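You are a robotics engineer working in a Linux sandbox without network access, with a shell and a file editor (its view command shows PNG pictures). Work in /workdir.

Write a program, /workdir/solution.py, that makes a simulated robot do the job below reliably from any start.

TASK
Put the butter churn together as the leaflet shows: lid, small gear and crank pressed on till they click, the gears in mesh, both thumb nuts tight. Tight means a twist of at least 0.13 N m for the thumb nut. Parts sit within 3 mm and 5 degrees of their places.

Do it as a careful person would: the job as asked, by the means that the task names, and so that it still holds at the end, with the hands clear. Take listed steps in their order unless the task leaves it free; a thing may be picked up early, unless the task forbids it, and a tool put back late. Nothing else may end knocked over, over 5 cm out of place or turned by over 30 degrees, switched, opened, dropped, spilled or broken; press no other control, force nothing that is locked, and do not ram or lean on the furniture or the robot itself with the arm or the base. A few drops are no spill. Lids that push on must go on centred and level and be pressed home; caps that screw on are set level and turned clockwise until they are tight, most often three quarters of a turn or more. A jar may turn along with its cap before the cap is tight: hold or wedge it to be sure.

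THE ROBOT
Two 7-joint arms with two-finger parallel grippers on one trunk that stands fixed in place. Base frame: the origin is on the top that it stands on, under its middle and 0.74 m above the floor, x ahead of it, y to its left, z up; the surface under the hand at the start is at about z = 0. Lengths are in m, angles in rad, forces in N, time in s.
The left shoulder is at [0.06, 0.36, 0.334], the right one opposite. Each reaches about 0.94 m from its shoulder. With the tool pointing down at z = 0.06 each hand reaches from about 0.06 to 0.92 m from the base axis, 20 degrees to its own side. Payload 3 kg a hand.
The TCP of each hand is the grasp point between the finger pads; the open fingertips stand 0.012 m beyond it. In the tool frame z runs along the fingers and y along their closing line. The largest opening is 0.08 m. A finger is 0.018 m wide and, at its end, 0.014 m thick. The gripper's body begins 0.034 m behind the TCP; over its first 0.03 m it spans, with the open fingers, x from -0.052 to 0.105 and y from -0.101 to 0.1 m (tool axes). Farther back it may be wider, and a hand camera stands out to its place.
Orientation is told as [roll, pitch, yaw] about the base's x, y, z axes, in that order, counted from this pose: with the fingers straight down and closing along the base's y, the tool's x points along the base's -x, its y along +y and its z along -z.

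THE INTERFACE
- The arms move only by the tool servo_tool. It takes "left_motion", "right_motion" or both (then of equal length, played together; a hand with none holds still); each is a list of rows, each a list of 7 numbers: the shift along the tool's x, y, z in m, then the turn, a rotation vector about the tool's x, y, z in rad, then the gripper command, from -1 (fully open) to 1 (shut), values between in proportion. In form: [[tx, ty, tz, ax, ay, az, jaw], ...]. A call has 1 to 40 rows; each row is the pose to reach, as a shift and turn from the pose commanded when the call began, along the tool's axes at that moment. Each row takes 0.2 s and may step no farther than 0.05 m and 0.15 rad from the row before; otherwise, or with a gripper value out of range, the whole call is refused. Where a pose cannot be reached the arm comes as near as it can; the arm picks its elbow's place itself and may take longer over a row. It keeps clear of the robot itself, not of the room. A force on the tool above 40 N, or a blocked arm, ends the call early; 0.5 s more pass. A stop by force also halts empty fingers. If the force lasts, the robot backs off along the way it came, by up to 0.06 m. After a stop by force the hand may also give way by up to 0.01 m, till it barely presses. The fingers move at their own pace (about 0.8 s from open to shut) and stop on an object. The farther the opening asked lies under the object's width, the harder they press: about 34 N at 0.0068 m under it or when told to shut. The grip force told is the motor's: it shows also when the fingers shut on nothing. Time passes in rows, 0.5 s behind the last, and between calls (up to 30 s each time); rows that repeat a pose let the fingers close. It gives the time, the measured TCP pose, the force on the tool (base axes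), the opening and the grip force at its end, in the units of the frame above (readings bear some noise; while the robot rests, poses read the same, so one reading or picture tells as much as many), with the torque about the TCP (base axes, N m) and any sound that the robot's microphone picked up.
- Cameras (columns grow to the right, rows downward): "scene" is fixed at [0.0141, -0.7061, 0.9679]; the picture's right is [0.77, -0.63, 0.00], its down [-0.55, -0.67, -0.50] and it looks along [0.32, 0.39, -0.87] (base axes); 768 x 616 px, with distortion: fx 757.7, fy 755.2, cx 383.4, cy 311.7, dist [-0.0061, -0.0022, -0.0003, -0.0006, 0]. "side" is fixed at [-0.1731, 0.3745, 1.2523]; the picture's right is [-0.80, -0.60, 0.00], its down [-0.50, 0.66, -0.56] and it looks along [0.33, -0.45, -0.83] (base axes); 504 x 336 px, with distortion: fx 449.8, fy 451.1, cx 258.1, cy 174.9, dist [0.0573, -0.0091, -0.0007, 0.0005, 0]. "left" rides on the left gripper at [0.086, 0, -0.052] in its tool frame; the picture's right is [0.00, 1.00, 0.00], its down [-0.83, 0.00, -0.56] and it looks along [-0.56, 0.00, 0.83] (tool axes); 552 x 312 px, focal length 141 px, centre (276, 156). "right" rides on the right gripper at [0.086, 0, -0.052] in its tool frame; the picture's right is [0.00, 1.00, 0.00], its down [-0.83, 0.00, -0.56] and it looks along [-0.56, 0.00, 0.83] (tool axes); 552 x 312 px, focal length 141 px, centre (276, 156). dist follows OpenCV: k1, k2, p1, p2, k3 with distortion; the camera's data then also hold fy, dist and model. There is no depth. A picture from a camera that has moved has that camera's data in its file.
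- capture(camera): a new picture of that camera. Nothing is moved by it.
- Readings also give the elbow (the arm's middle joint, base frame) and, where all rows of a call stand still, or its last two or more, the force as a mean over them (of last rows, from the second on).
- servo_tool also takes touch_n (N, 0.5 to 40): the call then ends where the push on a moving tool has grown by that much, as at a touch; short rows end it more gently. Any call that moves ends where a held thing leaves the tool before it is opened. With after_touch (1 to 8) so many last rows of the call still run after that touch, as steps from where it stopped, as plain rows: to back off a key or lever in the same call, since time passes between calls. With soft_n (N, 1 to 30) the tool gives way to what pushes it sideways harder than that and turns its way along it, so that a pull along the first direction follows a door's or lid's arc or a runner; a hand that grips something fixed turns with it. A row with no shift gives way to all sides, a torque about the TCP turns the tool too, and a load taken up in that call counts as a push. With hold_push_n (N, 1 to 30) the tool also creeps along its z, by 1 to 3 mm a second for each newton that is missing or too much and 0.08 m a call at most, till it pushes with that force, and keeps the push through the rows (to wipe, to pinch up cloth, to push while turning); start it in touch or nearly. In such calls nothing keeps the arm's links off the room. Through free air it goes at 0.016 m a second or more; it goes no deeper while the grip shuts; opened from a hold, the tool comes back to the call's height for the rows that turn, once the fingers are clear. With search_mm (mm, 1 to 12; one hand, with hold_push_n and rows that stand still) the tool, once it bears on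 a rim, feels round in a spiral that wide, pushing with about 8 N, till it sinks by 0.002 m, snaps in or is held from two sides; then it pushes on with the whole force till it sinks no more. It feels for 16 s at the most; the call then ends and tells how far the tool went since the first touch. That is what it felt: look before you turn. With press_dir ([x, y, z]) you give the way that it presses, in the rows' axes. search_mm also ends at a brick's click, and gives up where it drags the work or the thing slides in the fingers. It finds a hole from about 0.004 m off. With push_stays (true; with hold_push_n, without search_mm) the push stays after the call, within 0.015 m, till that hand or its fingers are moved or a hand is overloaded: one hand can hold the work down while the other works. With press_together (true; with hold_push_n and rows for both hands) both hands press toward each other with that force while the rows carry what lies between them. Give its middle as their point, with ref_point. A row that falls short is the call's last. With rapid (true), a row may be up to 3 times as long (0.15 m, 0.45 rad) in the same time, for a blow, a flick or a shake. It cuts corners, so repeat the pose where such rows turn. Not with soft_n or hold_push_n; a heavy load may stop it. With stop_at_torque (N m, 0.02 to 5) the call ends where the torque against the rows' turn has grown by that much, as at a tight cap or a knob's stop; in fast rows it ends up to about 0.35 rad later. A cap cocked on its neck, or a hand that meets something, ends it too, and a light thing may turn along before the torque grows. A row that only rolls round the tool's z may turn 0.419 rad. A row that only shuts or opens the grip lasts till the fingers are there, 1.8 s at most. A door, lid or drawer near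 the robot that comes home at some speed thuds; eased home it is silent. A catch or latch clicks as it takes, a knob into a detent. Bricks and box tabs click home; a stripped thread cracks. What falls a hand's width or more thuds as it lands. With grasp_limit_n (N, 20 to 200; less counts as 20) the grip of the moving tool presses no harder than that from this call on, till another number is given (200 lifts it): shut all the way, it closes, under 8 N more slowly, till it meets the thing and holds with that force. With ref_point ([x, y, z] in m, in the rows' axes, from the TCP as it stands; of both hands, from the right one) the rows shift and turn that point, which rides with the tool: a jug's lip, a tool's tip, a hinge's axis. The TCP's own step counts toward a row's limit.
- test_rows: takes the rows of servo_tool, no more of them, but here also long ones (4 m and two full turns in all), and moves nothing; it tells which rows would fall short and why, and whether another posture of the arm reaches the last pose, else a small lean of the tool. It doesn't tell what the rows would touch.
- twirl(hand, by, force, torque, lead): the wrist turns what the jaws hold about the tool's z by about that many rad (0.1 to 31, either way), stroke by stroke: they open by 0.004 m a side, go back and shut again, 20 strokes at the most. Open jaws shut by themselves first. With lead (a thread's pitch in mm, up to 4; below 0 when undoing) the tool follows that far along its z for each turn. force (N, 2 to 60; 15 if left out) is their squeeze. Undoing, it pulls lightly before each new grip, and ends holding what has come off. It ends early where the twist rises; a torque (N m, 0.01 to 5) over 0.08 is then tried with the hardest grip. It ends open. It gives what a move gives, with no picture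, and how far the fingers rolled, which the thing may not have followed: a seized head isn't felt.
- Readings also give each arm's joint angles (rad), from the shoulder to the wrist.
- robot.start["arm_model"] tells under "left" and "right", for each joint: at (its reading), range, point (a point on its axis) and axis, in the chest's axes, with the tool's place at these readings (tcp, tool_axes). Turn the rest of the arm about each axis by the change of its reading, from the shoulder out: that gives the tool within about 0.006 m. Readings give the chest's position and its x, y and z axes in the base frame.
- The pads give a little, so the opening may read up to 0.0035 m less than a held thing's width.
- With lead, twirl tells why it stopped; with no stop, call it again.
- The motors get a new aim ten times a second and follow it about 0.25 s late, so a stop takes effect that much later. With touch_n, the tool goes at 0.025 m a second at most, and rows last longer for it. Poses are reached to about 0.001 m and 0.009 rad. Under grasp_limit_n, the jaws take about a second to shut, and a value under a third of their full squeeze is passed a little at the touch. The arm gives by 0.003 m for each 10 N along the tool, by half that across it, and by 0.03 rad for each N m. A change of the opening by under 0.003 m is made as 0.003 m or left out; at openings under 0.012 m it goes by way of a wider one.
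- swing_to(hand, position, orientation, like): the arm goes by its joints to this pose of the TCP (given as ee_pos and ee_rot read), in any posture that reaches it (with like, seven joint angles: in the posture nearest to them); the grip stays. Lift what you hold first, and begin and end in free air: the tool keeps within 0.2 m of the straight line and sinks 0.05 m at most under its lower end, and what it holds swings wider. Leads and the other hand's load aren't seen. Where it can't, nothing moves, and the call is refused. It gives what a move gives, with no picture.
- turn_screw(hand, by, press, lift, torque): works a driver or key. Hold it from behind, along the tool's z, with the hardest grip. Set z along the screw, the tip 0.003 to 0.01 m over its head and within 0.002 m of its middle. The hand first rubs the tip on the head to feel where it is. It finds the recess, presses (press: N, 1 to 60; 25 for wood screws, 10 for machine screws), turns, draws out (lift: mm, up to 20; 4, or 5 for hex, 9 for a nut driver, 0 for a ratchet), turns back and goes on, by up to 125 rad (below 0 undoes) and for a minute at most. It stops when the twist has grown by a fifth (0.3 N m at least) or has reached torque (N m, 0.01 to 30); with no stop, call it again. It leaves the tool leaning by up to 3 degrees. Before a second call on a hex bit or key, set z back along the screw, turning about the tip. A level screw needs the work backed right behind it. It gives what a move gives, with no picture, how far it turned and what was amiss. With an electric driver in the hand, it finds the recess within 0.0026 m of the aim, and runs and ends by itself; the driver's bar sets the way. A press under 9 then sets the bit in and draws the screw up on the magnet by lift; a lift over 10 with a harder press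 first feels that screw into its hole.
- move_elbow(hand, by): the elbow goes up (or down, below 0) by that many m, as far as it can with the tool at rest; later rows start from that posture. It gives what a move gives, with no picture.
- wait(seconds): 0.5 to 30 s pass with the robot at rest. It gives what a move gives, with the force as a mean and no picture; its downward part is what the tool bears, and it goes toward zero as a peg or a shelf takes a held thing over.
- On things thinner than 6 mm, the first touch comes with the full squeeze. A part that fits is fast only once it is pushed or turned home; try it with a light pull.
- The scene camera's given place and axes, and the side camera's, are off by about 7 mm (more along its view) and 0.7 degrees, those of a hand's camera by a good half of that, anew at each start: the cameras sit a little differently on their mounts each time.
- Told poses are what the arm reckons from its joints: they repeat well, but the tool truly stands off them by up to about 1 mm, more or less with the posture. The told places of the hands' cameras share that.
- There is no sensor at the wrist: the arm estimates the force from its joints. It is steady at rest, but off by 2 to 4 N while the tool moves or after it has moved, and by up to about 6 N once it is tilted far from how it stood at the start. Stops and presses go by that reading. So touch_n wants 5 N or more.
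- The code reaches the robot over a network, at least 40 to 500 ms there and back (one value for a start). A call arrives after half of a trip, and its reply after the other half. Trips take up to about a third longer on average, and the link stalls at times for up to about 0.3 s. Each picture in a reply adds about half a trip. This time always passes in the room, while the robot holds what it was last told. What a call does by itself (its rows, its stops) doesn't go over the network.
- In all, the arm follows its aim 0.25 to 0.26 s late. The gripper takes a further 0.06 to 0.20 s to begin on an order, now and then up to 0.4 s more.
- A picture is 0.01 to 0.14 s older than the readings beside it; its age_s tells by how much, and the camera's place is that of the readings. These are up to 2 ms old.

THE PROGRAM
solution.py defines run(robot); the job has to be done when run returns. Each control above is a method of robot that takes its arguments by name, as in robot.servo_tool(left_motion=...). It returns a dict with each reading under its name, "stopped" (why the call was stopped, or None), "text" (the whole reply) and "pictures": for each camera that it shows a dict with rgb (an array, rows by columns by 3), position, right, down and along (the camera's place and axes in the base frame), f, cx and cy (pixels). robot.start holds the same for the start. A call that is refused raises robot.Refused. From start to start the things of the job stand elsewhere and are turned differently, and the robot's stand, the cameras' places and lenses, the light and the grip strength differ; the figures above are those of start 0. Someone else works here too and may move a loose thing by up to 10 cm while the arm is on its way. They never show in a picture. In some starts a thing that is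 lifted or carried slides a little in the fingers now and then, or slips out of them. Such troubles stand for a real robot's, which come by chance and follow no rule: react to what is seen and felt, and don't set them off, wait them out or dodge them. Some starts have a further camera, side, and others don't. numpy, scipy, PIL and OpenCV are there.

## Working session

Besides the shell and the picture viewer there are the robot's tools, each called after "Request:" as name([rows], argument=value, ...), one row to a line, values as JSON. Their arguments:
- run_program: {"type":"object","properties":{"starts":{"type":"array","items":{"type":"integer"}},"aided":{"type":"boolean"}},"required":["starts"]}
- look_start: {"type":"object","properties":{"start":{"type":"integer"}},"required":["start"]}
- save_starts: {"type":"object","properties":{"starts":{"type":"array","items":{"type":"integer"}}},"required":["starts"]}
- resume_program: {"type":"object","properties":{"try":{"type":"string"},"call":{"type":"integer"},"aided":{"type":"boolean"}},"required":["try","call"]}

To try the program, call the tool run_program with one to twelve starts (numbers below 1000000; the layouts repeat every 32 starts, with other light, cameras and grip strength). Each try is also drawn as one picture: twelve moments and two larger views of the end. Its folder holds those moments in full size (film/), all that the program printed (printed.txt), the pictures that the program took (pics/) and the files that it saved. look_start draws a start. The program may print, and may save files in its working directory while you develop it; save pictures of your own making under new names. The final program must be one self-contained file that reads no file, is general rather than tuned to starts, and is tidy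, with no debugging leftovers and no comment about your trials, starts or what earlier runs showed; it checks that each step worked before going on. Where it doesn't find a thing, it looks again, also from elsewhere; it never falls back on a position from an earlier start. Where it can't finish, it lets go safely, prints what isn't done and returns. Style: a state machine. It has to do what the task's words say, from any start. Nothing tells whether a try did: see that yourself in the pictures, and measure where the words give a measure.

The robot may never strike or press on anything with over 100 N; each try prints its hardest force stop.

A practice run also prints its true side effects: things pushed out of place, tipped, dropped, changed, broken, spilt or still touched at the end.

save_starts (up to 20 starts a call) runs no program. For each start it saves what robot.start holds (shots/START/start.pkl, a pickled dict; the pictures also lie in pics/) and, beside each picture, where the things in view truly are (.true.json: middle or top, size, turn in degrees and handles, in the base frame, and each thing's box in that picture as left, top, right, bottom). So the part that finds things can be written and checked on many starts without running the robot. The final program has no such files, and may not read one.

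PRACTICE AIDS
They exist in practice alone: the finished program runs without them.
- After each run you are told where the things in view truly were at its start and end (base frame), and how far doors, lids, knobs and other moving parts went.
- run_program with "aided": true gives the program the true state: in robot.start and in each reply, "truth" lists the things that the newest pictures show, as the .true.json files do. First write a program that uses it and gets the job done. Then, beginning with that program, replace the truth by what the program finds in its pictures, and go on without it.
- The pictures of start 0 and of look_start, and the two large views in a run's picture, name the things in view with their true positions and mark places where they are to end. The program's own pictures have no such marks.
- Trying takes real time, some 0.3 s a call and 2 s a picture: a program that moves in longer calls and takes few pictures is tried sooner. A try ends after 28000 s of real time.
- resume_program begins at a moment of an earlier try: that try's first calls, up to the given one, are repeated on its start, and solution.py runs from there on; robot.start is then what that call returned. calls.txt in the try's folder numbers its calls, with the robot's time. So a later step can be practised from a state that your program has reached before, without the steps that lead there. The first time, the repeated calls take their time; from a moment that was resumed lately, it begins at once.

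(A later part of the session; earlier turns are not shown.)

```bash
cd /workdir && cat src/c_kin.py src/d_arm.py src/e_room.py
```

```text
# ---------------------------------------------------------------- the robot's body

def hand_spheres(opening):
    """Spheres that fill the gripper, in the tool's frame; the fingers come first."""
    half = opening / MM / 2
    fingers = [beads((-3, side * (half + y), z), (3, side * (half + y), z), radius, 2)
               for side in (-1, 1) for y, z, radius in ((7, 5, 7), (8, -5, 7), (14, -16, 9), (16, -27, 9))]
    body = [beads((x, -91, -44), (x, 91, -44), 10, 14) for x in (-9, 9)]
    body += [beads((0, -80, -62), (0, 80, -62), 23, 8), beads((0, -77, -82), (0, 77, -82), 27, 7),
             beads((-38, 0, -57), (-38, 0, -80), 19, 2), beads((92, 0, -65), (92, 0, -65), 21, 1),
             beads((40, 0, -98), (68, 0, -80), 12, 2), beads((0, -58, -125), (0, 58, -125), 29, 2),
             beads((0, 0, -135), (0, 0, -240), 47, 4)]
    return np.vstack(fingers + body) * MM


FINGER_SPHERES = 16
PAD_MIDDLE = 4.8 * MM
MAST = Shape(Round(52, 0, 35), Block((-35, 35), (-35, 35), (0, 82)), Balls(MM * np.vstack([
    beads((4, 0, 90), (-150, 0, 620), 19, 30), beads((-130, 0, 670), (-110, 0, 820), 80, 3)])))
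PEDESTAL = Shape(Round(82, 0, 90), Round(62, 90, 400), Block((-155, 0), (-97, 97), (0, 60)), Round(70, 0, 120, x=-45))


class Chain:
    """Forward and inverse kinematics of one arm, for many postures at once."""

    SHOULDER_SPHERES = 3
    NEAR_SPHERES = 13

    def __init__(self, model, chest):
        self.rest = np.array(model["at"])
        self.axes = unit(np.array(model["axis"]))
        self.points = np.array(model["point"]) + chest
        self.low, self.high = np.array(model["range"]).T
        self.tcp = shift(*(np.array(model["tcp"]) + chest))
        self.tcp[:3, :3] = Rotation.from_matrix(np.array(model["tool_axes"]).T).as_matrix()
        self.foot = shift(*self.points[0, :2])
        self.sense = np.sign(self.axes[0, 2])
        self.roll_sense = np.sign(self.axes[6] @ self.tcp[:3, 2])
        shoulder, upper, elbow, wrist = self.points[[1, 2, 3, 4]]
        forearm = self.axes[4] * ((wrist - elbow) @ self.axes[4])
        across = self.axes[[1, 3, 5]]
        rows = [(1, beads(shoulder - 0.07 * across[0], shoulder + 0.07 * across[0], 0.062, 3)),
                (1, beads(0.7 * shoulder + 0.3 * upper, 0.2 * shoulder + 0.8 * upper, 0.062, 4)),
                (2, beads(elbow - 0.06 * across[1], elbow + 0.06 * across[1], 0.06, 3)),
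                (3, beads(wrist - 0.8 * forearm, wrist - 0.55 * forearm, 0.062, 3)),
                (4, beads(wrist - 0.4 * forearm + 0.06 * across[2], wrist + 0.075 * across[2], 0.052, 4)),
                (5, beads(wrist, wrist, 0.06, 1))]
        self.link_of = np.concatenate([[link] * len(spheres) for link, spheres in rows])
        self.link_spheres = np.vstack([spheres for _, spheres in rows])

    def links(self, postures):
        """How each link has moved from its place in the model: postures x 7 x 4 x 4."""
        angles = np.atleast_2d(postures) - self.rest
        steps = np.tile(np.eye(4), angles.shape + (1, 1))
        turns = Rotation.from_rotvec((angles[..., None] * self.axes).reshape(-1, 3)).as_matrix()
        steps[..., :3, :3] = turns.reshape(-1, 7, 3, 3)
        steps[..., :3, 3] = self.points - np.einsum("nkij,kj->nki", steps[..., :3, :3], self.points)
        for k in range(1, 7):
            steps[:, k] = steps[:, k - 1] @ steps[:, k]
        return steps

    def tool(self, postures):
        return self.links(postures)[:, 6] @ self.tcp

    def spheres(self, postures, carried):
        """Centres and radii of the links' spheres, then of those carried in the tool's frame."""
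        rest = np.vstack([self.link_spheres[:, :3], apply(self.tcp, carried[:, :3])])
        moves = self.links(postures)[:, np.r_[self.link_of, [6] * len(carried)]]
        centres = np.einsum("nkij,kj->nki", moves[..., :3, :3], rest) + moves[..., :3, 3]
        return centres, np.r_[self.link_spheres[:, 3], carried[:, 3]]

    def guess(self, targets, swivel):
        """Elbow-up postures that point the arm at the targets."""
        flange = targets[:, :3, 3] - 0.2 * targets[:, :3, 2] - self.foot[:3, 3]
        bearing = np.arctan2(flange[:, 1], flange[:, 0])
        far = np.clip((np.hypot(flange[:, 0], flange[:, 1]) - 0.3) / 0.45, 0, 1)
        roll = wrap(np.arctan2(-targets[:, 0, 1], targets[:, 1, 1]) - bearing)
        zero = np.zeros(len(targets))
        return np.stack([self.sense * bearing - swivel, far - 0.2, zero + swivel, 2.8 - 1.7 * far, zero,
                         0.6 + 0.4 * far, -self.sense * roll], axis=1)

    def solve(self, targets, postures):
        """Postures near the given ones, with the same third joint, that reach the targets; and which do."""
        postures = np.array(np.broadcast_to(postures, (len(targets), 7)))
        free = [0, 1, 3, 4, 5, 6]
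        for _ in range(14):
            links = self.links(postures)
            tool = links[:, 6] @ self.tcp
            error = np.c_[targets[:, :3, 3] - tool[:, :3, 3],
                          0.25 * rotvec(targets[:, :3, :3] @ tool[:, :3, :3].transpose(0, 2, 1))]
            if np.abs(error).max() < 1e-4:
                break
            axes = np.einsum("nkij,kj->nki", links[..., :3, :3], self.axes)
            points = np.einsum("nkij,kj->nki", links[..., :3, :3], self.points) + links[..., :3, 3]
            jacobian = np.concatenate([np.cross(axes, tool[:, None, :3, 3] - points), 0.25 * axes], 2)[:, free]
            step = np.linalg.solve(jacobian @ jacobian.transpose(0, 2, 1) + 3e-4 * np.eye(6),
                                   jacobian @ error[..., None])[..., 0]
            postures[:, free] += step / np.maximum(1, np.abs(step).max(1, keepdims=True) / 0.6)
            postures[:, :6] = np.clip(postures[:, :6], self.low[:6], self.high[:6])
        middle = (self.low[6] + self.high[6]) / 2
        postures[:, 6] = middle + wrap(postures[:, 6] - middle)
        return postures, length(error) < 1e-3

    def all_round(self, distances, heights, rolls):
        """Easy postures all round the shoulder, with the fingers down."""
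        x, y = self.foot[:2, 3]
        poses = np.array([pointing(x + r * np.cos(a), y + r * np.sin(a), z, a + roll)
                          for a, r, z, roll in grid(ROUND, distances, heights, rolls)])
        postures, good = self.solve(poses, self.guess(poses, 0.0))
        return postures[good & (self.slack(postures) > 0.2)]

    def slack(self, postures):
        """How far the joint nearest to its end is from it."""
        return np.minimum(postures - self.low, self.high - postures).min(-1)


# ---------------------------------------------------------------- moving one arm

class Arm:
    """One arm's readings and its plain motions. An opening of zero tells the fingers to shut."""

    GIVE = 0.3 * MM

    def __init__(self, robot, name):
        self.robot, self.name = robot, name
        self.chain = Chain(robot.start["arm_model"][name], np.array(robot.start["chest position"]))
        self.opening = 0.08
        self.load = self.hold = self.grip = None
        self.mount = np.eye(4)
        self.sounds = ""
        self.note(robot.start)
        self.parked = self.posture

    def note(self, reply):
        self.pose = shift(*reply[f"{self.name}_ee_pos"])
        self.pose[:3, :3] = Rotation.from_euler("xyz", reply[f"{self.name}_ee_rot"]).as_matrix() @ DOWN[:3, :3]
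        self.posture = np.array(reply[f"{self.name}_joint angles"])
        self.gap = reply[f"{self.name}_finger_gap"]
        self.push = reply[f"{self.name}_wrist_force"][2]
        self.twist = reply[f"{self.name}_moment"][2]
        self.sounds += " ".join(line for line in reply["text"].splitlines() if "heard" in line)

    def carried(self):
        """Spheres that fill the hand and its load, in the tool's frame."""
        if self.load is None:
            return hand_spheres(self.gap)
        spheres = self.load.kind.spheres()
        return np.vstack([hand_spheres(self.gap), np.c_[apply(self.hold, spheres[:, :3]), spheres[:, 3]]])

    def body(self, posture, opening):
        centres, radii = self.chain.spheres(posture, hand_spheres(opening))
        return Thing(Shape(Balls(np.c_[centres[0], radii])), np.eye(4), 0.024)

    def holds(self):
        return self.load is not None and abs(self.gap - self.grip.width * MM) < 3 * MM

    def check(self, reply, may_stop=False):
        """Takes the readings, and tells whether the call ended early."""
        self.note(reply)
        if self.load is not None and not self.holds():
            raise Trouble(f"the {self.load.kind.name} is no longer held as it was taken")
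        if reply["stopped"] and not may_stop:
            raise Trouble(reply["stopped"])
        return bool(reply["stopped"])

    def play(self, rows, **options):
        """Rows of a shift, a turn and, if it is to change, the opening."""
        motion = []
        for row in rows:
            self.opening = row[6] if len(row) > 6 else self.opening
            motion.append([float(value) for value in (*row[:6], np.clip(1 - self.opening / 0.04, -1, 1))])
        return self.check(self.robot.servo_tool(**{f"{self.name}_motion": motion}, **options), bool(options))

    def rows_to(self, target, pace=0.045):
        step = inverse(self.pose) @ target
        row = np.r_[step[:3, 3], rotvec(step)]
        count = min(int(max(length(row[:3]) / pace, length(row[3:]) / 0.14)) + 1, 39)
        return [row * (k + 1) / count for k in range(count)]

    def miss(self, target):
        step = inverse(self.pose) @ target
        return max(length(step[:3, 3]), 0.06 * length(rotvec(step)))

    def move(self, target):
        self.play(self.rows_to(target))
        if self.miss(target) > 0.015:
            raise Trouble(f"the {self.name} arm fell short")

    def settle(self, target):
        """Moves till the hand stands still at the very pose."""
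        for _ in range(3):
            rows = self.rows_to(target, 0.03)
            self.play(rows + rows[-1:])
            if self.miss(target) < 0.9 * MM:
                return
        if self.miss(target) > 2 * MM:
            raise Trouble(f"the {self.name} arm fell short")

    def probe(self, target, force, pace):
        """Moves gently, and tells whether it touched something on the way."""
        return self.play(self.rows_to(target, pace), touch_n=force)

    def roll(self, angle):
        """Turns the last joint by that much."""
        if abs(angle) > 0.1:
            turns = np.linspace(0, angle * self.chain.roll_sense, int(abs(angle) / 0.41) + 2)[1:]
            self.play([(0, 0, 0, 0, 0, each) for each in turns])

    def feel(self):
        """A new reading of the twist."""
        self.play([np.zeros(6)])
        return self.twist

    def relax(self):
        """Takes back the push that a pressing call leaves."""
        if self.push > 4:
            self.play([np.r_[-self.GIVE * self.push * -self.pose[2, :3], 0, 0, 0]])

    def open(self, opening):
        self.load = None
        self.play([(0, 0, 0, 0, 0, 0, opening)])

    def shut(self):
        self.play([(0, 0, 0, 0, 0, 0, 0.0)])

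    def swing(self, posture):
        """Goes by the joints, in stretches short enough to keep to the straight way between postures."""
        count = int(np.abs(posture - self.posture)[:6].max() / 1.2) + 1
        for goal in np.linspace(self.posture, posture, count + 1)[1:]:
            pose = self.chain.tool(goal)[0]
            angles = Rotation.from_matrix((pose @ DOWN)[:3, :3]).as_euler("xyz")
            try:
                self.check(self.robot.swing_to(hand=self.name, position=pose[:3, 3].tolist(),
                                               orientation=angles.tolist(), like=goal.tolist()))
            except self.robot.Refused:
                self.follow(self.chain.tool(np.linspace(self.posture, goal, 4)[1:]))

    def follow(self, poses):
        for pose in poses:
            self.move(pose)
# ---------------------------------------------------------------- the room, and ways through it

@dataclass
class Lane:
    """A clear way straight down to a pose of the tool, from the posture at its top."""
    arm: Arm
    pose: np.ndarray
    top: np.ndarray
    posture: np.ndarray
    cost: float
    index: int
    sweep: float = 0.0


class Room:
    """What stands where. Till that is known, the arms keep above a floor as high as the tallest thing."""

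    LEVERS = np.array([0.7, 0.7, 0.4, 0.5, 0.25, 0.3, 0.13])
    TRAVEL_MARGIN = 0.012

    def __init__(self, arms):
        self.arms = arms
        self.fixtures = [Thing(MAST, np.eye(4))] + [Thing(PEDESTAL, arm.chain.foot, 0.027) for arm in arms]
        self.table = self.churn = None
        self.things = []
        self.floor = LEAFLET_HEIGHT
        self.leeway = 0.0
        self.barred = []

    def other(self, arm):
        return self.arms[1 - self.arms.index(arm)]

    def walls(self):
        """Planes behind the table and beside it, each as its normal and its distance."""
        depth, width = self.table.kind.bounds.high[:2]
        ahead, left, middle = self.table.pose[:3, [0, 1, 3]].T
        return [(normal, normal @ middle + gap) for normal, gap in ((ahead, depth + 0.02), (left, width + 0.15), (-left, width + 0.15))]

    def clearance(self, arm, postures, opening=None):
        """How much room each posture leaves beyond all margins.

        With an opening, that is for the empty hand and the other arm parked; without, for both arms as they are now.
        """
        other = self.other(arm)
        body = other.body(other.parked, 0.08) if opening else other.body(other.posture, other.gap)
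        centres, radii = arm.chain.spheres(postures, hand_spheres(opening) if opening else arm.carried())
        links = len(arm.chain.link_spheres)
        room = centres[..., 2] - self.floor - 0.008
        room[:, links:links + FINGER_SPHERES] += 0.008
        room[:, :Chain.NEAR_SPHERES] = np.inf
        for normal, offset in self.walls():
            room = np.minimum(room, offset - centres @ normal)
        for thing in self.things + self.fixtures + [body]:
            part = np.s_[:, Chain.NEAR_SPHERES if thing.pose is arm.chain.foot else 0:]
            distances = thing.kind.distance(thing.pose, centres[part], radii[part[1]] + thing.margin + 0.03)
            room[part] = np.minimum(room[part], distances - thing.margin)
        room[:, :Chain.SHOULDER_SPHERES] += self.TRAVEL_MARGIN
        return (room - radii + self.leeway * (radii > 0.015)).min(1)

    def lanes(self, arm, poses, opening, need, height, swivel=0.0):
        """The lanes to those poses that are clear for the needed rise; they go up to the height if they can."""
        poses = np.array(poses)
        postures = arm.chain.guess(poses, swivel)
        tops, room, slack = poses.copy(), np.full(len(poses), 0.015), np.full(len(poses), 0.5)
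        usable, rising = np.ones(len(poses), bool), np.arange(len(poses))
        most = max(need, height - poses[0, 2, 3])
        for rise in np.unique(np.r_[np.arange(0, need, 0.022), np.arange(need, most - 0.02, 0.04), need, most]):
            if not len(rising):
                break
            targets = shift(z=rise) @ poses[rising]
            found, good = arm.chain.solve(targets, postures[rising])
            good &= arm.chain.slack(found) > 0.07
            left = np.full(len(rising), -1.0)
            if good.any():
                left[good] = self.clearance(arm, found[good], opening)
            good &= left > 0
            usable[rising[~good]] &= rise > need
            rising = rising[good]
            postures[rising], tops[rising] = found[good], targets[good]
            room[rising] = np.minimum(room[rising], left[good] + (0.004 if rise == 0 else 0))
            slack[rising] = np.minimum(slack[rising], arm.chain.slack(found[good]))
        costs = (0.15 * np.abs(postures - arm.posture).max(1) - 100 * room - 2 * slack + abs(swivel)
                 + 8 * np.maximum(height - tops[:, 2, 3], 0))
        for lane in self.barred:
            usable &= (lane.arm is not arm) | (np.abs(postures - lane.posture).max(1) > 0.2)
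        return [Lane(arm, poses[k], tops[k], postures[k], costs[k], k) for k in np.flatnonzero(usable)]

    def clear_between(self, arm, start, goal):
        """Whether a swing keeps its distance; near an end, as much distance as that end has will do."""
        span = np.abs(goal - start) @ self.LEVERS
        shares = np.linspace(0, 1, int(span / 0.035) + 3)
        room = self.clearance(arm, start + shares[:, None] * (goal - start))
        wanted = np.minimum(room[0] + 0.05 * span * shares, room[-1] + 0.05 * span * (1 - shares)) - 0.003
        return np.all(room > np.minimum(wanted, self.TRAVEL_MARGIN))

    def waypoints(self, arm, start, goal):
        """Free postures that a swing may go by, high up all round the shoulder or near its ends; least detour first."""
        postures = arm.chain.all_round((0.33, 0.48, 0.62), (0.34, 0.48), [0.0])
        found = [np.c_[postures[:, :6], np.full(len(postures), roll)] for roll in (start[6], goal[6])]
        scatter = np.random.default_rng(0).normal(size=(300, 7)) * np.linspace(0.1, 0.6, 300)[:, None]
        found = np.vstack(found + [start + scatter, goal + scatter])
        found = found[(arm.chain.slack(found) > 0.05) & (arm.chain.tool(found)[:, 2, 2] < -0.5)]
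        found = found[self.clearance(arm, found) > self.TRAVEL_MARGIN]
        detours = [(np.abs(found - end) @ self.LEVERS) ** 2 for end in (start, goal)]
        return found[np.argsort(sum(detours))]

    def route(self, arm, goal):
        """The postures of a clear way to the goal. Two trees of ways grow from its ends till they meet."""
        if self.clear_between(arm, arm.posture, goal):
            return [goal]
        trees = [[arm.posture]], [[goal]]
        waypoints = self.waypoints(arm, arm.posture, goal)
        for node in np.vstack([waypoints[:400], waypoints[::-3]]):
            ways = []
            for tree in trees:
                nearest = sorted(tree[1:], key=lambda way: np.abs(way[-1] - node) @ self.LEVERS)[:1]
                ways += [way + [node] for way in tree[:1] + nearest if self.clear_between(arm, way[-1], node)][:1]
                tree += ways[-1:] if ways and ways[-1][0] is tree[0][0] else []
            if len(ways) == 2:
                return self.shorten(arm, ways[0] + ways[1][-2::-1])
        raise Blocked(f"no clear way for the {arm.name} arm")

    def shorten(self, arm, way):
        """What is needed of a way, without its first posture."""
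        far = next(k for k in range(len(way) - 1, 0, -1) if k == 1 or self.clear_between(arm, way[0], way[k]))
        return [way[far]] + (self.shorten(arm, way[far:]) if far < len(way) - 1 else [])

    def park(self, arm, busy):
        """Chooses a high posture for the arm that keeps away from the middle and from the space above a busy place."""
        postures = arm.chain.all_round((0.3, 0.42, 0.54), (0.45, 0.62), ROUND[[0, 6]])
        postures = postures[self.table.kind.distance(self.table.pose, arm.chain.tool(postures)[:, :3, 3] * (1, 1, 0)) < 0.4]
        centres, _ = arm.chain.spheres(postures, hand_spheres(0.08)[::8])
        crowding = sum(np.exp(-length(centres - (x, 0.0, 0.5)) / 0.15).sum(1) for x in (0.0, 0.35))
        crowding += 3000 * np.exp(-length(centres - (*busy[:2], 0.36)).min(1) / 0.03) + 0.1 * np.abs(postures[:, 0])
        crowding[self.clearance(arm, postures, 0.08) < self.TRAVEL_MARGIN] = np.inf
        x, y = (self.table.pose - arm.chain.foot)[:2, 3]
        for posture in postures[crowding.argsort()]:
            way = np.linspace(np.r_[arm.chain.sense * np.arctan2(y, x), posture[1:]], posture, 30)
            if self.clearance(arm, way, 0.08).min() > self.TRAVEL_MARGIN:
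                arm.parked = posture
                return

    def swing(self, arm, goal):
        if np.abs(goal - arm.posture).max() > 0.3 or arm.miss(arm.chain.tool(goal)[0]) > 0.01:
            for posture in self.route(arm, goal):
                arm.swing(posture)

    def travel(self, arm, goal):
        """Parks the other arm and takes this one to a posture."""
        other = self.other(arm)
        try:
            self.swing(other, other.parked)
        except Blocked:
            self.swing(arm, arm.parked)
            self.swing(other, other.parked)
        self.swing(arm, goal)
```

```bash
cd /workdir && cat src/f_plan.py src/g_see.py
```

```text
# ---------------------------------------------------------------- choosing grasps

SPARE = 12 * MM
HOVER = 0.055
LOOK_RISE = 0.016
TRAVEL_HEIGHT = 0.25


@dataclass
class Pick:
    """A way to take a thing; if it is direct, the thing goes straight to its place, else it is set down again."""
    thing: Thing
    grip: Grip
    lane: Lane
    direct: bool = False

    @property
    def hold(self):
        return inverse(self.lane.pose) @ self.thing.pose


def grasp_pose(thing, grip, yaw, lean):
    """The tool's pose for a grip; a leaning hand stands higher, so that its fingertips go no lower."""
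    x, y, z = apply(thing.pose, np.array(grip.point) * MM)
    z = max(z, 9 * MM) + (7.2 * np.cos(lean) + 9.6 * abs(np.sin(lean)) - 7.2) * MM
    return pointing(x, y, z, yaw, lean) @ shift(z=-PAD_MIDDLE)


def grasp_yaws(thing, grip):
    if grip.across is None and abs(thing.pose[2, 2]) > 0.9:
        return ROUND
    line = np.cross(thing.pose[:3, 2], (0, 0, 1)) if grip.across is None else thing.pose[:3, :3] @ grip.across
    return np.arctan2(line[1], line[0]) + np.array([-90, 90]) * DEG if abs(line[2]) < 0.2 else []


def follow(pose, grip, before, after):
    """A planned grasp, carried along with a small move of its thing."""
    point = np.array(grip.point) * MM
    swing = heading(after @ inverse(before)) if grip.across or abs(after[2, 2]) < 0.9 else 0.0
    return shift(*apply(after, point)) @ turn(z=swing) @ shift(*-apply(before, point)) @ pose


def upright_lean(hold):
    """How the hand leans while the thing that it holds stands upright."""
    return np.arctan2(hold[0, 2], -hold[2, 2])


class Planner:
    """Finds an arm and a grasp that put a part in its place, or else set it down where that can be done."""

    def __init__(self, room):
        self.room = room

    def choose(self, step, things):
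        """The best pick for a step. Where room is scarce, the idle arm makes way, and then the margins shrink."""
        for self.room.leeway in (0.0, 3 * MM, 6 * MM):
            for busy in [self.room.churn, *things]:
                for arm in self.room.arms[::-1]:
                    self.room.park(arm, busy.pose[:3, 3])
                pick = self.direct(step, things, self.room.arms) or self.indirect(step, things)
                if pick:
                    return pick
        raise Trouble(f"no arm can take the {step.kind.name}")

    def picks(self, arm, thing, leans, swivel=0.0):
        """The grasps that the arm can take, best first."""
        found = []
        margin, thing.margin = thing.margin, 0.5 * MM
        for grip in thing.kind.grips:
            choices = [(yaw, lean) for yaw in grasp_yaws(thing, grip) for lean in leans]
            if choices:
                poses = [grasp_pose(thing, grip, *choice) for choice in choices]
                height = TRAVEL_HEIGHT + grip.point[2] * MM / 2
                for lane in self.room.lanes(arm, poses, grip.width * MM + SPARE, HOVER, height, swivel):
                    lane.cost += 2 * abs(choices[lane.index][1])
                    found.append(Pick(thing, grip, lane))
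        thing.margin = margin
        return sorted(found, key=lambda pick: pick.lane.cost)

    def direct(self, step, things, arms):
        """The best pick after which a part can go straight to its place."""
        options = []
        for thing, arm in product([thing for thing in things if thing.upright], arms):
            picks = [pick for pick in self.picks(arm, thing, [0.0]) if pick.grip.fits]
            for pick in picks[:1] if picks and picks[0].grip.across is None else picks:
                lane = self.fitting(arm, step, pick.grip, pick.hold)
                if lane:
                    options.append((pick.lane.cost + lane.cost, replace(pick, direct=True)))
        return min(options, key=lambda option: option[0])[1] if options else None

    def indirect(self, step, things):
        """The best pick after which a part can be stood up somewhere better."""
        def cost(pick):
            lean = upright_lean(pick.hold)
            return pick.lane.cost + 12 * max(lean - 55 * DEG, -20 * DEG - lean, 0)

        leans = np.arange(-45, 61, 7.5 if self.room.leeway else 15) * DEG
        for swivel in (0.0, 0.6, -0.6):
            picks = [pick for thing, arm in product(things, self.room.arms) for pick in self.picks(arm, thing, leans, swivel)]
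            for pick in sorted(picks, key=cost)[:6]:
                self.room.things.remove(pick.thing)
                staging = self.staging(pick.lane.arm, step, pick.grip, pick.hold)
                self.room.things.append(pick.thing)
                if staging:
                    return pick
        return None

    def seats(self, step):
        """The poses in which the step's part may go on, each with a cost. The lid keeps its posts from the robot."""
        seat = self.room.churn.pose @ step.pose()
        if step.kind is BRIDGE:
            return [(seat, 0.0)]
        if step.kind is not LID:
            return [(seat @ turn(z=angle), 0.0) for angle in ROUND]
        away = min((seat[:2, 3] - thing.pose[:2, 3] for thing in self.room.fixtures), key=length)
        pin = np.arctan2(away[1], away[0]) - np.pi / 2
        weight = 4.0 if length(away) < 0.3 else 0.5
        return [(shift(*seat[:3, 3]) @ turn(z=pin + angle), weight * (abs(np.sin(angle)) + (np.cos(angle) < 0) / 4))
                for angle in ROUND]

    def fitting(self, arm, step, grip, hold):
        """The best lane for putting the held part on. A nut needs room for the hand to roll clockwise."""
        seats, costs = zip(*self.seats(step))
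        poses = np.array(seats) @ inverse(hold)
        need = (step.entry - step.seat[2]) * MM + LOOK_RISE
        for swivel in (0.0, 0.5, -0.5):
            lanes = self.room.lanes(arm, poses, grip.width * MM + SPARE, need, TRAVEL_HEIGHT + grip.point[2] * MM, swivel)
            rolls = {lane.index: lane.posture[6] for lane in lanes}
            for lane in lanes:
                lane.cost += costs[lane.index]
                if step.kind is NUT:
                    ahead = [rolls.get((lane.index - k) % len(ROUND), np.inf) for k in range(len(ROUND))]
                    lane.sweep = ROUND[np.argmin([abs(b - a) < 1 for a, b in zip(ahead, ahead[1:] + [np.inf])])]
                    lane.cost += 12 / lane.sweep if lane.sweep > 0.7 else np.inf
            best = min(lanes, key=lambda lane: lane.cost, default=None)
            if best and best.cost < np.inf:
                return best
        return None

    def can_fit(self, arm, step):
        thing = Thing(step.kind, np.eye(4))
        return any(self.fitting(arm, step, grip, inverse(grasp_pose(thing, grip, yaw, 0.0)))
                   for grip in step.kind.grips if grip.fits for yaw in grasp_yaws(thing, grip)[:2])

    def spots(self, arms, needed):
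        """Places on the table with that much room round them and within easy reach of the arms, best first."""
        table = self.room.table
        size = table.kind.bounds.high - 0.1
        spots = apply(table.pose, grid(np.arange(-size[0], size[0], 0.02), np.arange(-size[1], size[1], 0.02), [0.0]))
        free = np.full(len(spots), 0.11)
        for thing in self.room.things + self.room.fixtures:
            tall = apply(thing.pose, thing.kind.bounds.high)[2] > 0.05
            free = np.minimum(free, thing.kind.distance(thing.pose, spots + (0, 0, 0.01), 0.2) + (0 if tall else 0.02))
        strain = np.max([np.abs(length(spots - arm.chain.foot[:3, 3]) - 0.52) for arm in arms], 0)
        costs = 0.3 * np.maximum(strain - 0.1, 0) + 2 * np.maximum(strain - 0.2, 0) - free
        costs[(free < needed) | (spots[:, 0] < 0.15)] = np.inf
        found = []
        while costs.min() < np.inf and len(found) < 8:
            found.append(spots[costs.argmin()])
            costs[length(spots - found[-1]) < 0.07] = np.inf
        return found

    def staging(self, arm, step, grip, hold):
        """A lane for setting the held part down, as nearly upright as may be, where it can be taken for its step."""
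        kind, lean = step.kind, upright_lean(hold)
        nearest = np.clip(lean, -45 * DEG, 75 * DEG) - lean
        tips = [0.0] if -20 * DEG < lean < 45 * DEG else nearest - np.sign(lean) * np.arange(0, 40, 7.5) * DEG
        needed = min(length((kind.bounds.high - kind.middle)[:2]) + 0.03, 0.09)
        for fitter in sorted(self.room.arms, key=lambda other: other is not arm):
            for spot in self.spots([arm, fitter], needed) if self.can_fit(fitter, step) else ():
                choices = [(shift(*spot) @ turn(z=yaw) @ shift(*-kind.middle[:2]), tip) for yaw in ROUND for tip in tips]
                poses = [stand @ inverse(hold) @ turn(y=tip) for stand, tip in choices]
                poses = [kind.lowering(pose @ hold) @ pose for pose in poses]
                lanes = self.room.lanes(arm, poses, grip.width * MM + SPARE, HOVER, TRAVEL_HEIGHT)
                lanes.sort(key=lambda lane: lane.cost + 8 * abs(choices[lane.index][1]))
                for lane in lanes[:5 if kind.symmetry else 1]:
                    self.room.things.append(Thing(kind, choices[lane.index][0]))
                    pick = self.direct(step, self.room.things[-1:], [fitter])
                    self.room.things.pop()
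                    if pick:
                        return lane
        return None


# ---------------------------------------------------------------- pictures

# Bounds on warmth, greenness and lightness.
COLOURS = {"table": [(-1, 0.16), (-0.05, 0.05), (-0.8, 1)], "glass": [(-0.2, 0.4), (0.027, 0.14), (-0.8, 1)],
           "pale": [(0.18, 0.7), (-0.08, 0.05), (-0.5, 2)], "steel": [(0.14, 0.7), (-0.1, 0.05), (-1.2, 2)],
           "wood": [(0.55, 1.4), (-0.01, 0.14), (-1.2, 2)], "brass": [(0.7, 4), (0.03, 1), (-2, 2)],
           "red": [(0.5, 4), (-2, -0.2), (-2, 1)], "green": [(0, 0.8), (0.07, 1), (-1.6, 0.1)],
           "black": [(-1, 0.6), (-0.12, 0.08), (-5, -1)]}
COLOUR_BLUR = (0.1, 0.03, 0.2)


class View:
    """A picture and the pose of its camera: x to the right, y down, z along its view."""

    def __init__(self, picture, room, arm=None):
        self.rgb, self.arm = picture["rgb"], arm
        self.evidences = {}
        self.bodies = room.fixtures + [each.body(each.posture, each.gap) for each in room.arms]
        self.size = np.array(self.rgb.shape[1::-1])
        self.focal = np.array([picture["f"], picture.get("fy", picture["f"])])
        self.centre = np.array([picture["cx"], picture["cy"]])
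        self.warp = picture.get("dist", [0.0])[0]
        self.told = shift(*picture["position"])
        self.told[:3, :3] = np.array([picture["right"], picture["down"], picture["along"]]).T
        if arm:
            self.tool, self.gap, self.seat = arm.pose, arm.gap, inverse(arm.pose) @ self.told
            self.load = [Thing(arm.load.kind, arm.pose @ arm.hold)] if arm.load else []
            self.bodies += self.load

    @property
    def pose(self):
        """A hand's camera sits a little off its told place; the arm knows by how much."""
        return self.tool @ self.arm.mount @ self.seat if self.arm else self.told

    def project(self, points):
        """Pixels; those of points far outside the picture lie outside it too."""
        local = apply(inverse(self.pose), points)
        flat = local[..., :2] / np.maximum(local[..., 2:], 1e-4)
        if self.warp:
            flat *= 1 + self.warp * np.minimum(length(flat), 1)[..., None] ** 2
        return self.centre + self.focal * flat

    def shows(self, pixels, border=2):
        return np.all((pixels > border) & (pixels < self.size - border), -1)

    def sample(self, image, pixels):
        """Values of an image that covers the picture, at any scale; zero outside it."""
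        places = np.clip(pixels * image.shape[1] / self.size[0] - 0.5, -9, 9000).astype(np.float32)
        return cv2.remap(image, places, None, cv2.INTER_LINEAR)

    def covered(self, things):
        """A small image that is one where the things show, or nearly."""
        pixels = grid(*(np.arange(1.5, side, 3) for side in self.size[::-1]))[:, ::-1]
        rays = unit(np.c_[(pixels - self.centre) / self.focal, np.ones(len(pixels))] @ self.pose[:3, :3].T)
        hit = np.zeros(len(rays), bool)
        for thing in things:
            hit |= np.isfinite(thing.kind.hit(thing.pose, self.pose[:3, 3], rays))
        return cv2.dilate(hit.reshape(round(self.size[1] / 3), -1).astype(np.float32), np.ones((3, 3)))

    @cached_property
    def free(self):
        """A small image that is one where the robot does not show."""
        return 1 - self.covered(self.bodies)

    def colour(self, name):
        """An image of how well each pixel keeps within that colour's bounds."""
        within = [np.minimum(tone - low, high - tone) / blur for tone, (low, high), blur in zip(self.tones, COLOURS[name], COLOUR_BLUR)]
        return np.clip(0.5 + np.min(within, 0), 0, 1)

    def evidence(self, name):
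        """An image that is one where that colour shows and minus one where the bare table does."""
        if name not in self.evidences:
            colour = self.colour(name)
            self.evidences[name] = colour - (1 - colour) * (1 if name == "table" else self.colour("table"))
        return self.evidences[name]

    @cached_property
    def slopes(self):
        """The products xx, xy and yy of the colours' gradients, at twice the picture's size."""
        mixed = cv2.transform(self.rgb.astype(np.float32), np.array([[0.3, 0.45, 0.25], [0.8, 0, -0.8], [-0.6, 1.2, -0.6]]))
        large = cv2.GaussianBlur(cv2.resize(mixed, None, fx=2, fy=2, interpolation=cv2.INTER_CUBIC), (0, 0), 0.9)
        x, y = (cv2.Sobel(large, cv2.CV_32F, *order, scale=0.25) for order in ((1, 0), (0, 1)))
        return np.dstack([(x * x).sum(2), (x * y).sum(2), (y * y).sum(2)])

    @cached_property
    def tones(self):
        """Warmth, greenness and lightness, as logarithms and counted from the table's, which is the coldest colour."""
        red, green, blue = np.log(cv2.GaussianBlur(self.rgb.astype(np.float32), (0, 0), 0.6) + 8).transpose(2, 0, 1)
        tones = np.dstack([red - blue, green - (red + blue) / 2, (red + green + blue) / 3])
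        free = cv2.resize(self.free, tuple(self.size)) > 0.9
        lit = tones[free & (tones[..., 2] > np.log(60)) & (self.rgb.max(2) < 250)]
        return cv2.split(tones - np.median(lit[lit[:, 0] < np.percentile(lit[:, 0], 8) + 0.12], 0))


# ---------------------------------------------------------------- fitting a model's edges to pictures

class Edges:
    """Points on a model's edges, each with its direction, in a view. The model may move about a pivot."""

    def __init__(self, view, lines, pivot, weight=1.0):
        pixels = view.project(lines[:, :3])
        lines, pixels = lines[view.shows(pixels)], pixels[view.shows(pixels)]
        self.view, self.pivot = view, pivot
        self.points = apply(inverse(pivot), lines[:, :3])
        along = view.project(lines[:, :3] + MM * lines[:, 3:]) - pixels
        self.normals = unit(along)[:, ::-1] * (1, -1)
        self.weights = weight * np.minimum(length(along), 1)

    def pixels(self, moves):
        turns = Rotation.from_rotvec(moves[:, 3:]).as_matrix()
        return self.view.project(apply(self.pivot, self.points @ turns.transpose(0, 2, 1) + moves[:, None, :3]))

    def sharpness(self, moves):
        """For each move and point, by how much the picture changes more across the edge than along it."""
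        xx, xy, yy = self.view.sample(self.view.slopes, self.pixels(moves)).transpose(2, 0, 1)
        x, y = self.normals.T
        across = np.maximum(xx * x * x + 2 * xy * x * y + yy * y * y, 0)
        return np.log1p(np.sqrt(across) / 5) - 0.6 * np.log1p(np.sqrt(np.maximum(xx + yy - across, 0)) / 5)


def align(sights, spans):
    """The move about the pivot, of at most the spans (shifts, then turns), that puts the edges where the pictures have them.

    The search runs along axes scaled to shift the edges by a pixel: over a whole grid first, then ever finer.
    Also gives how sharp the pictures are along the edges then.
    """
    sights = [edges for edges in sights if len(edges.points)]
    if sum(edges.weights.sum() for edges in sights) < 8:
        return np.eye(4), 0.0
    weights = unit(np.concatenate([edges.weights for edges in sights]) ** 0.5) ** 2
    basis = np.diag(spans)[np.array(spans) > 0]
    rates = np.hstack([((edges.pixels(0.01 * basis) - edges.pixels(0 * basis)) * edges.normals).sum(2) for edges in sights])
    squares, axes = np.linalg.eigh(1e4 * rates * weights @ rates.T)
    reaches = np.sqrt(squares + 0.2)

    def sharpness(trials):
        return np.hstack([edges.sharpness(trials @ basis) for edges in sights])

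    def best_of(trials):
        trials = trials[np.abs(trials).max(1) <= 1]
        scores = np.concatenate([sharpness(part) @ weights for part in np.array_split(trials, len(trials) // 500 + 1)])
        return trials[np.argmax(scores - 0.06 * (trials ** 2).sum(1))]

    step = max(0.7, 2 * (np.prod(reaches[reaches > 1]) / 6000) ** (1 / max((reaches > 1).sum(), 1)))
    best = best_of(grid(*[np.arange(-(1.3 * reach // step), 1.3 * reach // step + 1) for reach in reaches]) * step / reaches @ axes.T)
    around = np.vstack([np.zeros(len(basis)), np.eye(len(basis)), -np.eye(len(basis))]) / reaches @ axes.T
    for step in np.repeat([0.6, 0.3, 0.15, 0.07, 0.03], 1 + len(basis)):
        best = best_of(best + step * around)
    move = best @ basis
    return shift(*move[:3]) @ turn(*move[3:]), sharpness(best[None])[0] @ weights


def outline(view, thing, others=()):
    """Points and directions along those edges of a thing that neither it, nor the hand, nor the others hide."""
    eye = view.pose[:3, 3]
    step = max(length(thing.pose[:3, 3] - eye) / 90, thing.kind.bounds.high.max() / 100)
    lines = np.vstack([row for solid in thing.kind.solids for row in solid.outline(apply(inverse(thing.pose), eye), step)])
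    lines = np.c_[apply(thing.pose, lines[:, :3]), lines[:, 3:] @ thing.pose[:3, :3].T]
    rays = lines[:, :3] - eye
    hand = Thing(Shape(Balls(hand_spheres(view.gap) + (0, 0, 0, 1.5 * MM))), view.tool)
    depths = [other.kind.hit(other.pose, eye, unit(rays), opaque=True) for other in (thing, hand, *others)]
    return lines[np.min(depths, 0) > length(rays) - 2 * MM]


def finger_edges(view):
    """The edges of the pads, the fingers and the palm that the hand's own camera sees."""
    corners = [[(10, 1, 8.3), (10, 8.7, 8.3), (10, 8.7, -4.5), (-10.9, 8.7, -4.5), (-10.9, 1, -4.5)],
               [(9.2, 14.2, 8.4), (9.2, 14.2, -5.9)], [(9.2, 15.3, -6.1), (10.4, 25.1, -22.3), (10.4, 25.1, -31.3)]]
    finger = np.vstack([_line(a, b, 0.8)[1:-1] for chain in corners for a, b in zip(chain, chain[1:])])
    finger = finger * (MM, MM, MM, 1, 1, 1) + (0, view.gap / 2, 0, 0, 0, 0)
    palm = _line(MM * np.array([19.5, -85, -35.2]), MM * np.array([19.5, 85, -35.2]), 6 * MM)
    lines = np.vstack([finger, finger * (1, -1, 1, 1, -1, 1), palm])
    return np.c_[apply(view.tool, lines[:, :3]), lines[:, 3:] @ view.tool[:3, :3].T]
```

```bash
cd /workdir && cat src/h_find.py
```

```text
# ---------------------------------------------------------------- finding things

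def cells_of(table, pitch):
    """Points all over the table, as rows and columns."""
    xs, ys = (np.arange(-half, half, pitch) for half in table.kind.bounds.high[:2])
    return apply(table.pose, grid(xs, ys, [0.0])).reshape(len(xs), len(ys), 3)


def find_table(views, arms):
    """The smallest rectangle round the arms' feet and the largest patch of the table's colour; its x runs across it."""
    cells = cells_of(Thing(Shape(Block((-1300, 1300), (-1300, 1300), (0, 0))), np.eye(4)), 0.01)
    votes = 0
    for view in views:
        pixels = view.project(cells)
        steep = length(cells - view.pose[:3, 3]) < 4 * view.pose[2, 3]
        votes += steep * view.sample(view.free, pixels) * (view.sample(view.colour("table"), pixels) - 0.3)
    _, labels, stats, _ = cv2.connectedComponentsWithStats(cv2.morphologyEx(np.uint8(votes > 0.2), cv2.MORPH_OPEN, np.ones((5, 5))))
    if len(stats) < 2:
        raise Trouble("the table was not found")
    feet = [arm.chain.foot[:2, 3] + 0.07 * OUTWARDS[:, :2] for arm in arms]
    middle, sides, angle = cv2.minAreaRect(np.float32(np.vstack([cells[labels == 1 + stats[1:, 4].argmax(), :2], *feet])))
    yaw = wrap(2 * (angle + 90 * (sides[0] > sides[1])) * DEG) / 2
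    depth, width = np.sort(sides) / 2 / MM
    return Thing(Shape(Block((-depth, depth), (-width, width), (-30, 0))), shift(*middle) @ turn(z=yaw))


def flat_moves(xs, ys, yaws, about=(0.0, 0.0)):
    return np.array([shift(*np.add(about, (x, y))) @ turn(z=yaw) @ shift(*np.negative(about)) for x, y, yaw in product(xs, ys, yaws)])


class Search:
    """Looks for one kind of thing by its colours, in those parts of the views that nothing else accounts for."""

    def __init__(self, kind, views, table, others):
        self.kind, self.views, self.table, self.others = kind, views, table, others
        inner = Thing(Shape(Block(*np.c_[table.kind.bounds.low + 0.03, table.kind.bounds.high - 0.03][:2] / MM, (-1, 0))), table.pose)
        self.masks = [cv2.resize(view.free * (1 - view.covered(others)) * (1 if kind is LEAFLET else view.covered([inner])),
                                 tuple(view.size)) for view in views]

    def votes(self, points, colour):
        """For each point, the evidence of all views, and how well they see it."""
        votes = weights = 0
        for view, mask in zip(self.views, self.masks):
            pixels = view.project(points)
            weight = view.sample(mask, pixels) * np.minimum(0.4 / length(points - view.pose[:3, 3]), 1) ** 3
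            votes, weights = votes + weight * view.sample(view.evidence(colour), pixels), weights + weight
        return np.array([votes / (weights + 0.15), weights])

    def likeness(self, pose, moves):
        """How well the colours bear out the pose after each move (at best one), and how well it is seen there."""
        def votes(points, colour):
            return self.votes(points @ moves[:, :3, :3].transpose(0, 2, 1) + moves[:, None, :3, 3], colour)

        inside = np.concatenate([votes(apply(pose, points), colour) for colour, points in self.kind.samples.items()], 2).mean(2)
        rim = Thing(self.kind, pose).rim()
        rim += OUTWARDS * (8 * MM + np.ptp(rim, axis=0).max() / 15)
        rim[:, 2] = apply(pose, self.kind.solids[0].corners())[:, 2].min()
        return 0.7 * inside[0] + 0.3 * votes(rim, "table")[0].mean(1), inside[1]

    def candidates(self, rest, near=None):
        """Likely poses, each with its likeness. The search begins at patches of the first solid's colour."""
        solid = self.kind.solids[0]
        anchor, size = (solid.low + solid.high) / 2, np.median(solid.high - solid.low)
        raised = (0, 0, apply(rest, anchor)[2])
        pitch = np.clip(size / 10, 3 * MM, 15 * MM)
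        cells = cells_of(self.table, pitch)
        allowed = length(cells - near) < 0.2 if near is not None else np.ones(cells.shape[:2], bool)
        for other in self.others:
            allowed[allowed] = np.any(cells[allowed] @ OUTWARDS.T > (other.rim() * OUTWARDS).sum(1) + 0.016, 1)
        votes = self.votes(cells + raised, solid.colour)[0]
        patches = cv2.GaussianBlur(votes, (0, 0), size / pitch / 4) - 0.3 * cv2.GaussianBlur(votes, (0, 0), size / pitch)
        symmetry = self.kind.symmetry if abs(rest[2, 2]) > 0.99 else 1
        yaws = ROUND[:len(ROUND) // symmetry] if symmetry else [0.0]
        if self.kind is LEAFLET:
            rest, yaws = turn(z=heading(self.table.pose) - np.pi / 2) @ rest, [0.0]
        steps = np.array([0, -1, 1])
        found = []
        while len(found) < 5 and patches[allowed].max(initial=-1) > 0:
            seed = cells[allowed][patches[allowed].argmax()]
            allowed &= length(cells - seed) > size
            pose = shift(*(seed - apply(rest, anchor))[:2]) @ rest
            for scale, turns in ((2, yaws), (2, [0]), (2, [0]), (1, [0]), (0.5, yaws), (1, 5 * DEG * steps), (0.5, 2 * DEG * steps)):
                moves = flat_moves(steps * scale * pitch, steps * scale * pitch, turns, apply(pose, anchor)[:2])
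                scores = self.likeness(pose, moves)[0]
                pose = moves[scores.argmax()] @ pose
            found.append((scores.max(), Thing(self.kind, pose)))
        return found

    def best(self, near=None):
        """Poses of the likeliest such thing, each with its likeness: one for each way that it may rest there."""
        found = [self.candidates(rest, near) for rest in self.kind.rests]
        top, place = max(((score, thing.centre) for pairs in found for score, thing in pairs), key=first, default=(0, 0))
        size = length(self.kind.bounds.high - self.kind.bounds.low) / 2
        found = [[(score, thing.pose) for score, thing in pairs
                  if score > max(top - 0.25, 0.3) and length(thing.centre - place) < size] for pairs in found]
        return [max(pairs, key=first) for pairs in found if pairs]


class Eyes:
    """Takes the pictures and keeps the room's picture of things up to date."""

    SEEN = 0.5
    CLEARLY = 0.6
    BY_COLOUR = 0.5
    UPRIGHT = 0.12

    def __init__(self, robot, room):
        self.robot, self.room = robot, room
        arms = {arm.name: arm for arm in room.arms}
        self.first = [View(picture, room, arms.get(name)) for name, picture in robot.start["pictures"].items()]
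        self.views = []

    def look(self, arm):
        return View(self.robot.capture(camera=arm.name)["pictures"][arm.name], self.room, arm)

    def tour(self, arm, enough):
        """Takes the arm's camera from one best next place to another, while there is enough left to see."""
        room = self.room
        cells = cells_of(room.table, 0.025).reshape(1, -1, 3)
        wanted = (length(cells[0] - arm.chain.foot[:3, 3]) < 0.85) & (cells[0, :, 1] * np.sign(arm.chain.foot[1, 3]) > -0.1)

        def worth(view, points, free):
            return view.sample(free, view.project(points)) * np.clip(0.2 / ((points - view.pose[:3, 3]) ** 2).sum(-1) - 0.3, 0, 1)

        postures = arm.chain.all_round((0.34, 0.48, 0.62), [0.32], ROUND[::4])
        postures = postures[(arm.chain.tool(postures)[:, 0, 3] > 0.15) & (room.clearance(arm, postures, 0.08) > 0.02)]
        if not len(postures):
            return
        model = next(view for view in self.first if view.arm is arm)
        gains = 1 - np.exp(-worth(model, np.array([apply(model.tool @ inverse(pose), cells[0]) for pose in arm.chain.tool(postures)]),
                                  1 - model.covered([Thing(Shape(Balls(hand_spheres(0.08))), model.tool)])))
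        while True:
            seen = sum(worth(view, cells, view.free * (1 - view.covered(room.things + room.fixtures)))[0] for view in self.views)
            news = gains @ (wanted * np.exp(-seen)) * 0.025 ** 2
            if news.max() < enough:
                return
            best = np.argmax(news / (4 + np.abs(postures - arm.posture).max(1)))
            gains[length(postures - postures[best]) < 0.8] = 0
            room.travel(arm, postures[best])
            self.views.append(self.look(arm))
            room.table = find_table(self.first + self.views, room.arms)

    def sights(self, thing, views, pivot=None, most=400):
        """The thing's edges in the views; they move about the pivot or, without one, with each view's hand."""
        others = [other for other in self.room.things if other is not thing]
        sights = []
        for view in views:
            lines = outline(view, thing, others + view.load)
            lines = lines[::len(lines) * len(views) // most + 1]
            sights.append(Edges(view, lines, view.tool if pivot is None else pivot, min(0.3 / length(thing.pose[:3, 3] - view.pose[:3, 3]), 1) ** 2))
        return sights

    def sharpen(self, thing, views, reach, swing=8 * DEG):
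        """Slides and turns a thing on the table till its edges fit, and tells how well they do."""
        pivot = shift(*thing.centre)
        turns = thing.kind.symmetry or not thing.upright
        move, score = align(self.sights(thing, views, pivot), [reach, reach, 0, 0, 0, swing if turns else 0])
        thing.pose = pivot @ move @ inverse(pivot) @ thing.pose
        return score * (1.4 if "glass" in thing.kind.samples else 1)

    def calibrate(self, arm, spans, things=()):
        """Finds how the hand's camera sits, from the fingers and from things whose places are known."""
        views = [view for view in self.first + self.views if view.arm is arm]
        sights = [Edges(view, finger_edges(view)[k % 3::3], view.tool, 2 / len(views)) for k, view in enumerate(views)]
        for thing in things:
            sights += self.sights(thing, views[1:], most=120)
        arm.mount = inverse(align(sights, spans)[0]) @ arm.mount

    def find(self, kinds):
        """Fills the room with those kinds of things that the survey's views show; returns the kinds that they don't."""
        room, missing = self.room, list(kinds)
        known, room.things = room.things, []
        for thing in known:
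            if thing.kind in missing and self.sharpen(thing, self.views, 6 * MM) > self.CLEARLY and self.in_colour(thing):
                room.things.append(thing)
                missing.remove(thing.kind)
        brass = []
        for kind in list(missing):
            thing = Thing(kind, np.eye(4))
            found = self.search(thing, self.views).best()
            if found:
                self.polish(thing, self.views, found)
                room.things.append(thing)
                missing.remove(kind)
                brass += [thing] * (kind in (NUT, SMALL_GEAR))
        self.sort_out(brass)
        return missing

    def in_colour(self, thing):
        return self.search(thing, self.views).likeness(thing.pose, np.eye(4)[None])[0][0] > 0.2

    def sort_out(self, brass):
        """The small gear and the thumb nuts have one colour; the gear is the one whose edges say so most."""
        gear = next((thing for thing in brass if thing.kind is SMALL_GEAR), None)
        if gear:
            likeliest = max(brass, key=lambda thing: self.gear_like(thing, self.views))
            gear.kind, likeliest.kind = likeliest.kind, SMALL_GEAR

    def polish(self, thing, views, starts, reach=None):
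        """Fits the edges of a thing from several poses, each with its likeness, and keeps the likeliest fit.

        A lid looks much the same when it is turned half round, and so does a small part on its side.
        """
        size = length(thing.kind.bounds.high - thing.kind.bounds.low)
        fits = []
        for likeness, thing.pose in starts:
            twofold = "pale" in thing.kind.samples and not reach if thing.upright else size < 0.05 and thing.pose[2, 2] > -0.99
            for thing.pose in [thing.pose] + [thing.turned(np.pi)] * twofold:
                score = self.sharpen(thing, views, reach or max(8 * MM, size / 10))
                fits.append((score + self.BY_COLOUR * likeness + self.UPRIGHT * thing.upright, score, thing.pose))
        DEBUG("polish", thing.kind.name, [(round(np.arccos(f[2][2, 2].clip(-1, 1)) / DEG), round(float(f[1]), 2), round(float(f[0]), 2)) for f in fits])
        _, score, thing.pose = max(fits, key=first)
        return score

    def gear_like(self, thing, views):
        """By how much a brass part's edges are more like the small gear's than a thumb nut's."""
        kind, pose, scores = thing.kind, thing.pose, []
        for thing.kind in (SMALL_GEAR, NUT):
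            scores.append(self.sharpen(thing, views, 4 * MM))
            thing.pose = pose
        thing.kind = kind
        return scores[0] - scores[1]

    def survey(self, kinds):
        """Looks the table over, more closely if something is missing, and returns the kinds that stay missing."""
        room = self.room
        room.floor, self.views = LEAFLET_HEIGHT, []
        for enough in (0.04, 0.025):
            for arm in room.arms[::-1]:
                self.tour(arm, enough)
                self.calibrate(arm, [0.011] * 3 + [0] * 3)
            missing = self.find(kinds)
            if not missing:
                break
        for _ in range(2):
            for arm in room.arms[::-1]:
                self.calibrate(arm, [0.002] * 3 + [0.012] * 3, room.things)
            for thing in room.things:
                self.sharpen(thing, self.views, 4 * MM, 3 * DEG)
        room.floor = 0.0
        return missing

    def search(self, thing, views):
        return Search(thing.kind, views, self.room.table, [other for other in self.room.things if other is not thing])

    def locate(self, thing, view):
        """Fits a thing as it stood or, if that fits better, as its colours show it now. Tells how far it has moved."""
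        before = thing.pose
        fits = [(self.sharpen(thing, [view], 8 * MM) + 0.1 + self.UPRIGHT * thing.upright, thing.pose)]
        others = [pair for pair in self.search(thing, [view]).best(thing.centre) if thing.way_from(pair[1]) > 6 * MM]
        if others:
            fits.append((self.polish(thing, [view], others) + self.UPRIGHT * thing.upright, thing.pose))
        score, thing.pose = max(fits, key=first)
        DEBUG("locate", thing.kind.name, [round(f[0], 2) for f in fits], thing.pose, round(np.arccos(thing.pose[2, 2].clip(-1, 1)) / DEG))
        if score < self.SEEN + self.UPRIGHT:
            raise Trouble(f"the {thing.kind.name} is not to be seen where it was")
        return thing.way_from(before)

    def review(self, arm, target):
        """Looks whether the target and the things round it are still in their places, and follows those that are not."""
        view = self.look(arm)
        if arm.load:
            self.measure_hold(arm, view)
        moves = [self.locate(target, view)] if target else []
        for thing in self.room.things:
            if thing is not target and thing.kind is not LEAFLET:
                likeness, seen = self.search(thing, [view]).likeness(thing.pose, flat_moves(*[(0, -4 * MM, 4 * MM)] * 2, [0]))
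                if seen[0] > 0.6 and likeness.max() < -0.1:
                    DEBUG("gone", thing.kind.name, round(likeness.max(), 2))
                    moves.append(self.locate(thing, view))
        return max(moves, default=0) < 8 * MM

    def measure_hold(self, arm, view):
        """Finds how the part sits in the fingers. Its height and tilt stay as they were unless it has clearly slid."""
        thing, pivot = view.load[0], view.tool @ shift(z=PAD_MIDDLE)
        sights = [Edges(view, outline(view, thing), pivot)]
        roll = 5 * DEG * bool(thing.kind.symmetry or not thing.upright)
        (move, score), (slid, better) = (align(sights, [6 * MM, 1.5 * MM, rise, 0, tilt, roll])
                                         for rise, tilt in ((0, 0), (8 * MM, 15 * DEG)))
        DEBUG("hold", round(score, 2), round(better, 2), (move[:3, 3] / MM).round(1), (slid[:3, 3] / MM).round(1), (rotvec(slid) / DEG).round())
        if max(score, better) < self.SEEN:
            raise Trouble(f"the {thing.kind.name} does not show in the fingers as it should")
        thing.pose = pivot @ (slid if better > score + 0.15 else move) @ inverse(pivot) @ thing.pose
        arm.hold = inverse(view.tool) @ thing.pose

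    def height_of(self, part, view):
        """How high above its place on the churn a part shows, or None if it doesn't show there."""
        move, score = align(self.sights(part, [view], part.pose), [MM, MM, 0.02, 0, 0, 8 * DEG * bool(part.kind.symmetry)])
        DEBUG("height", round(score, 2), (move[:3, 3] / MM).round(1))
        return move[2, 3] if score > self.SEEN else None
```

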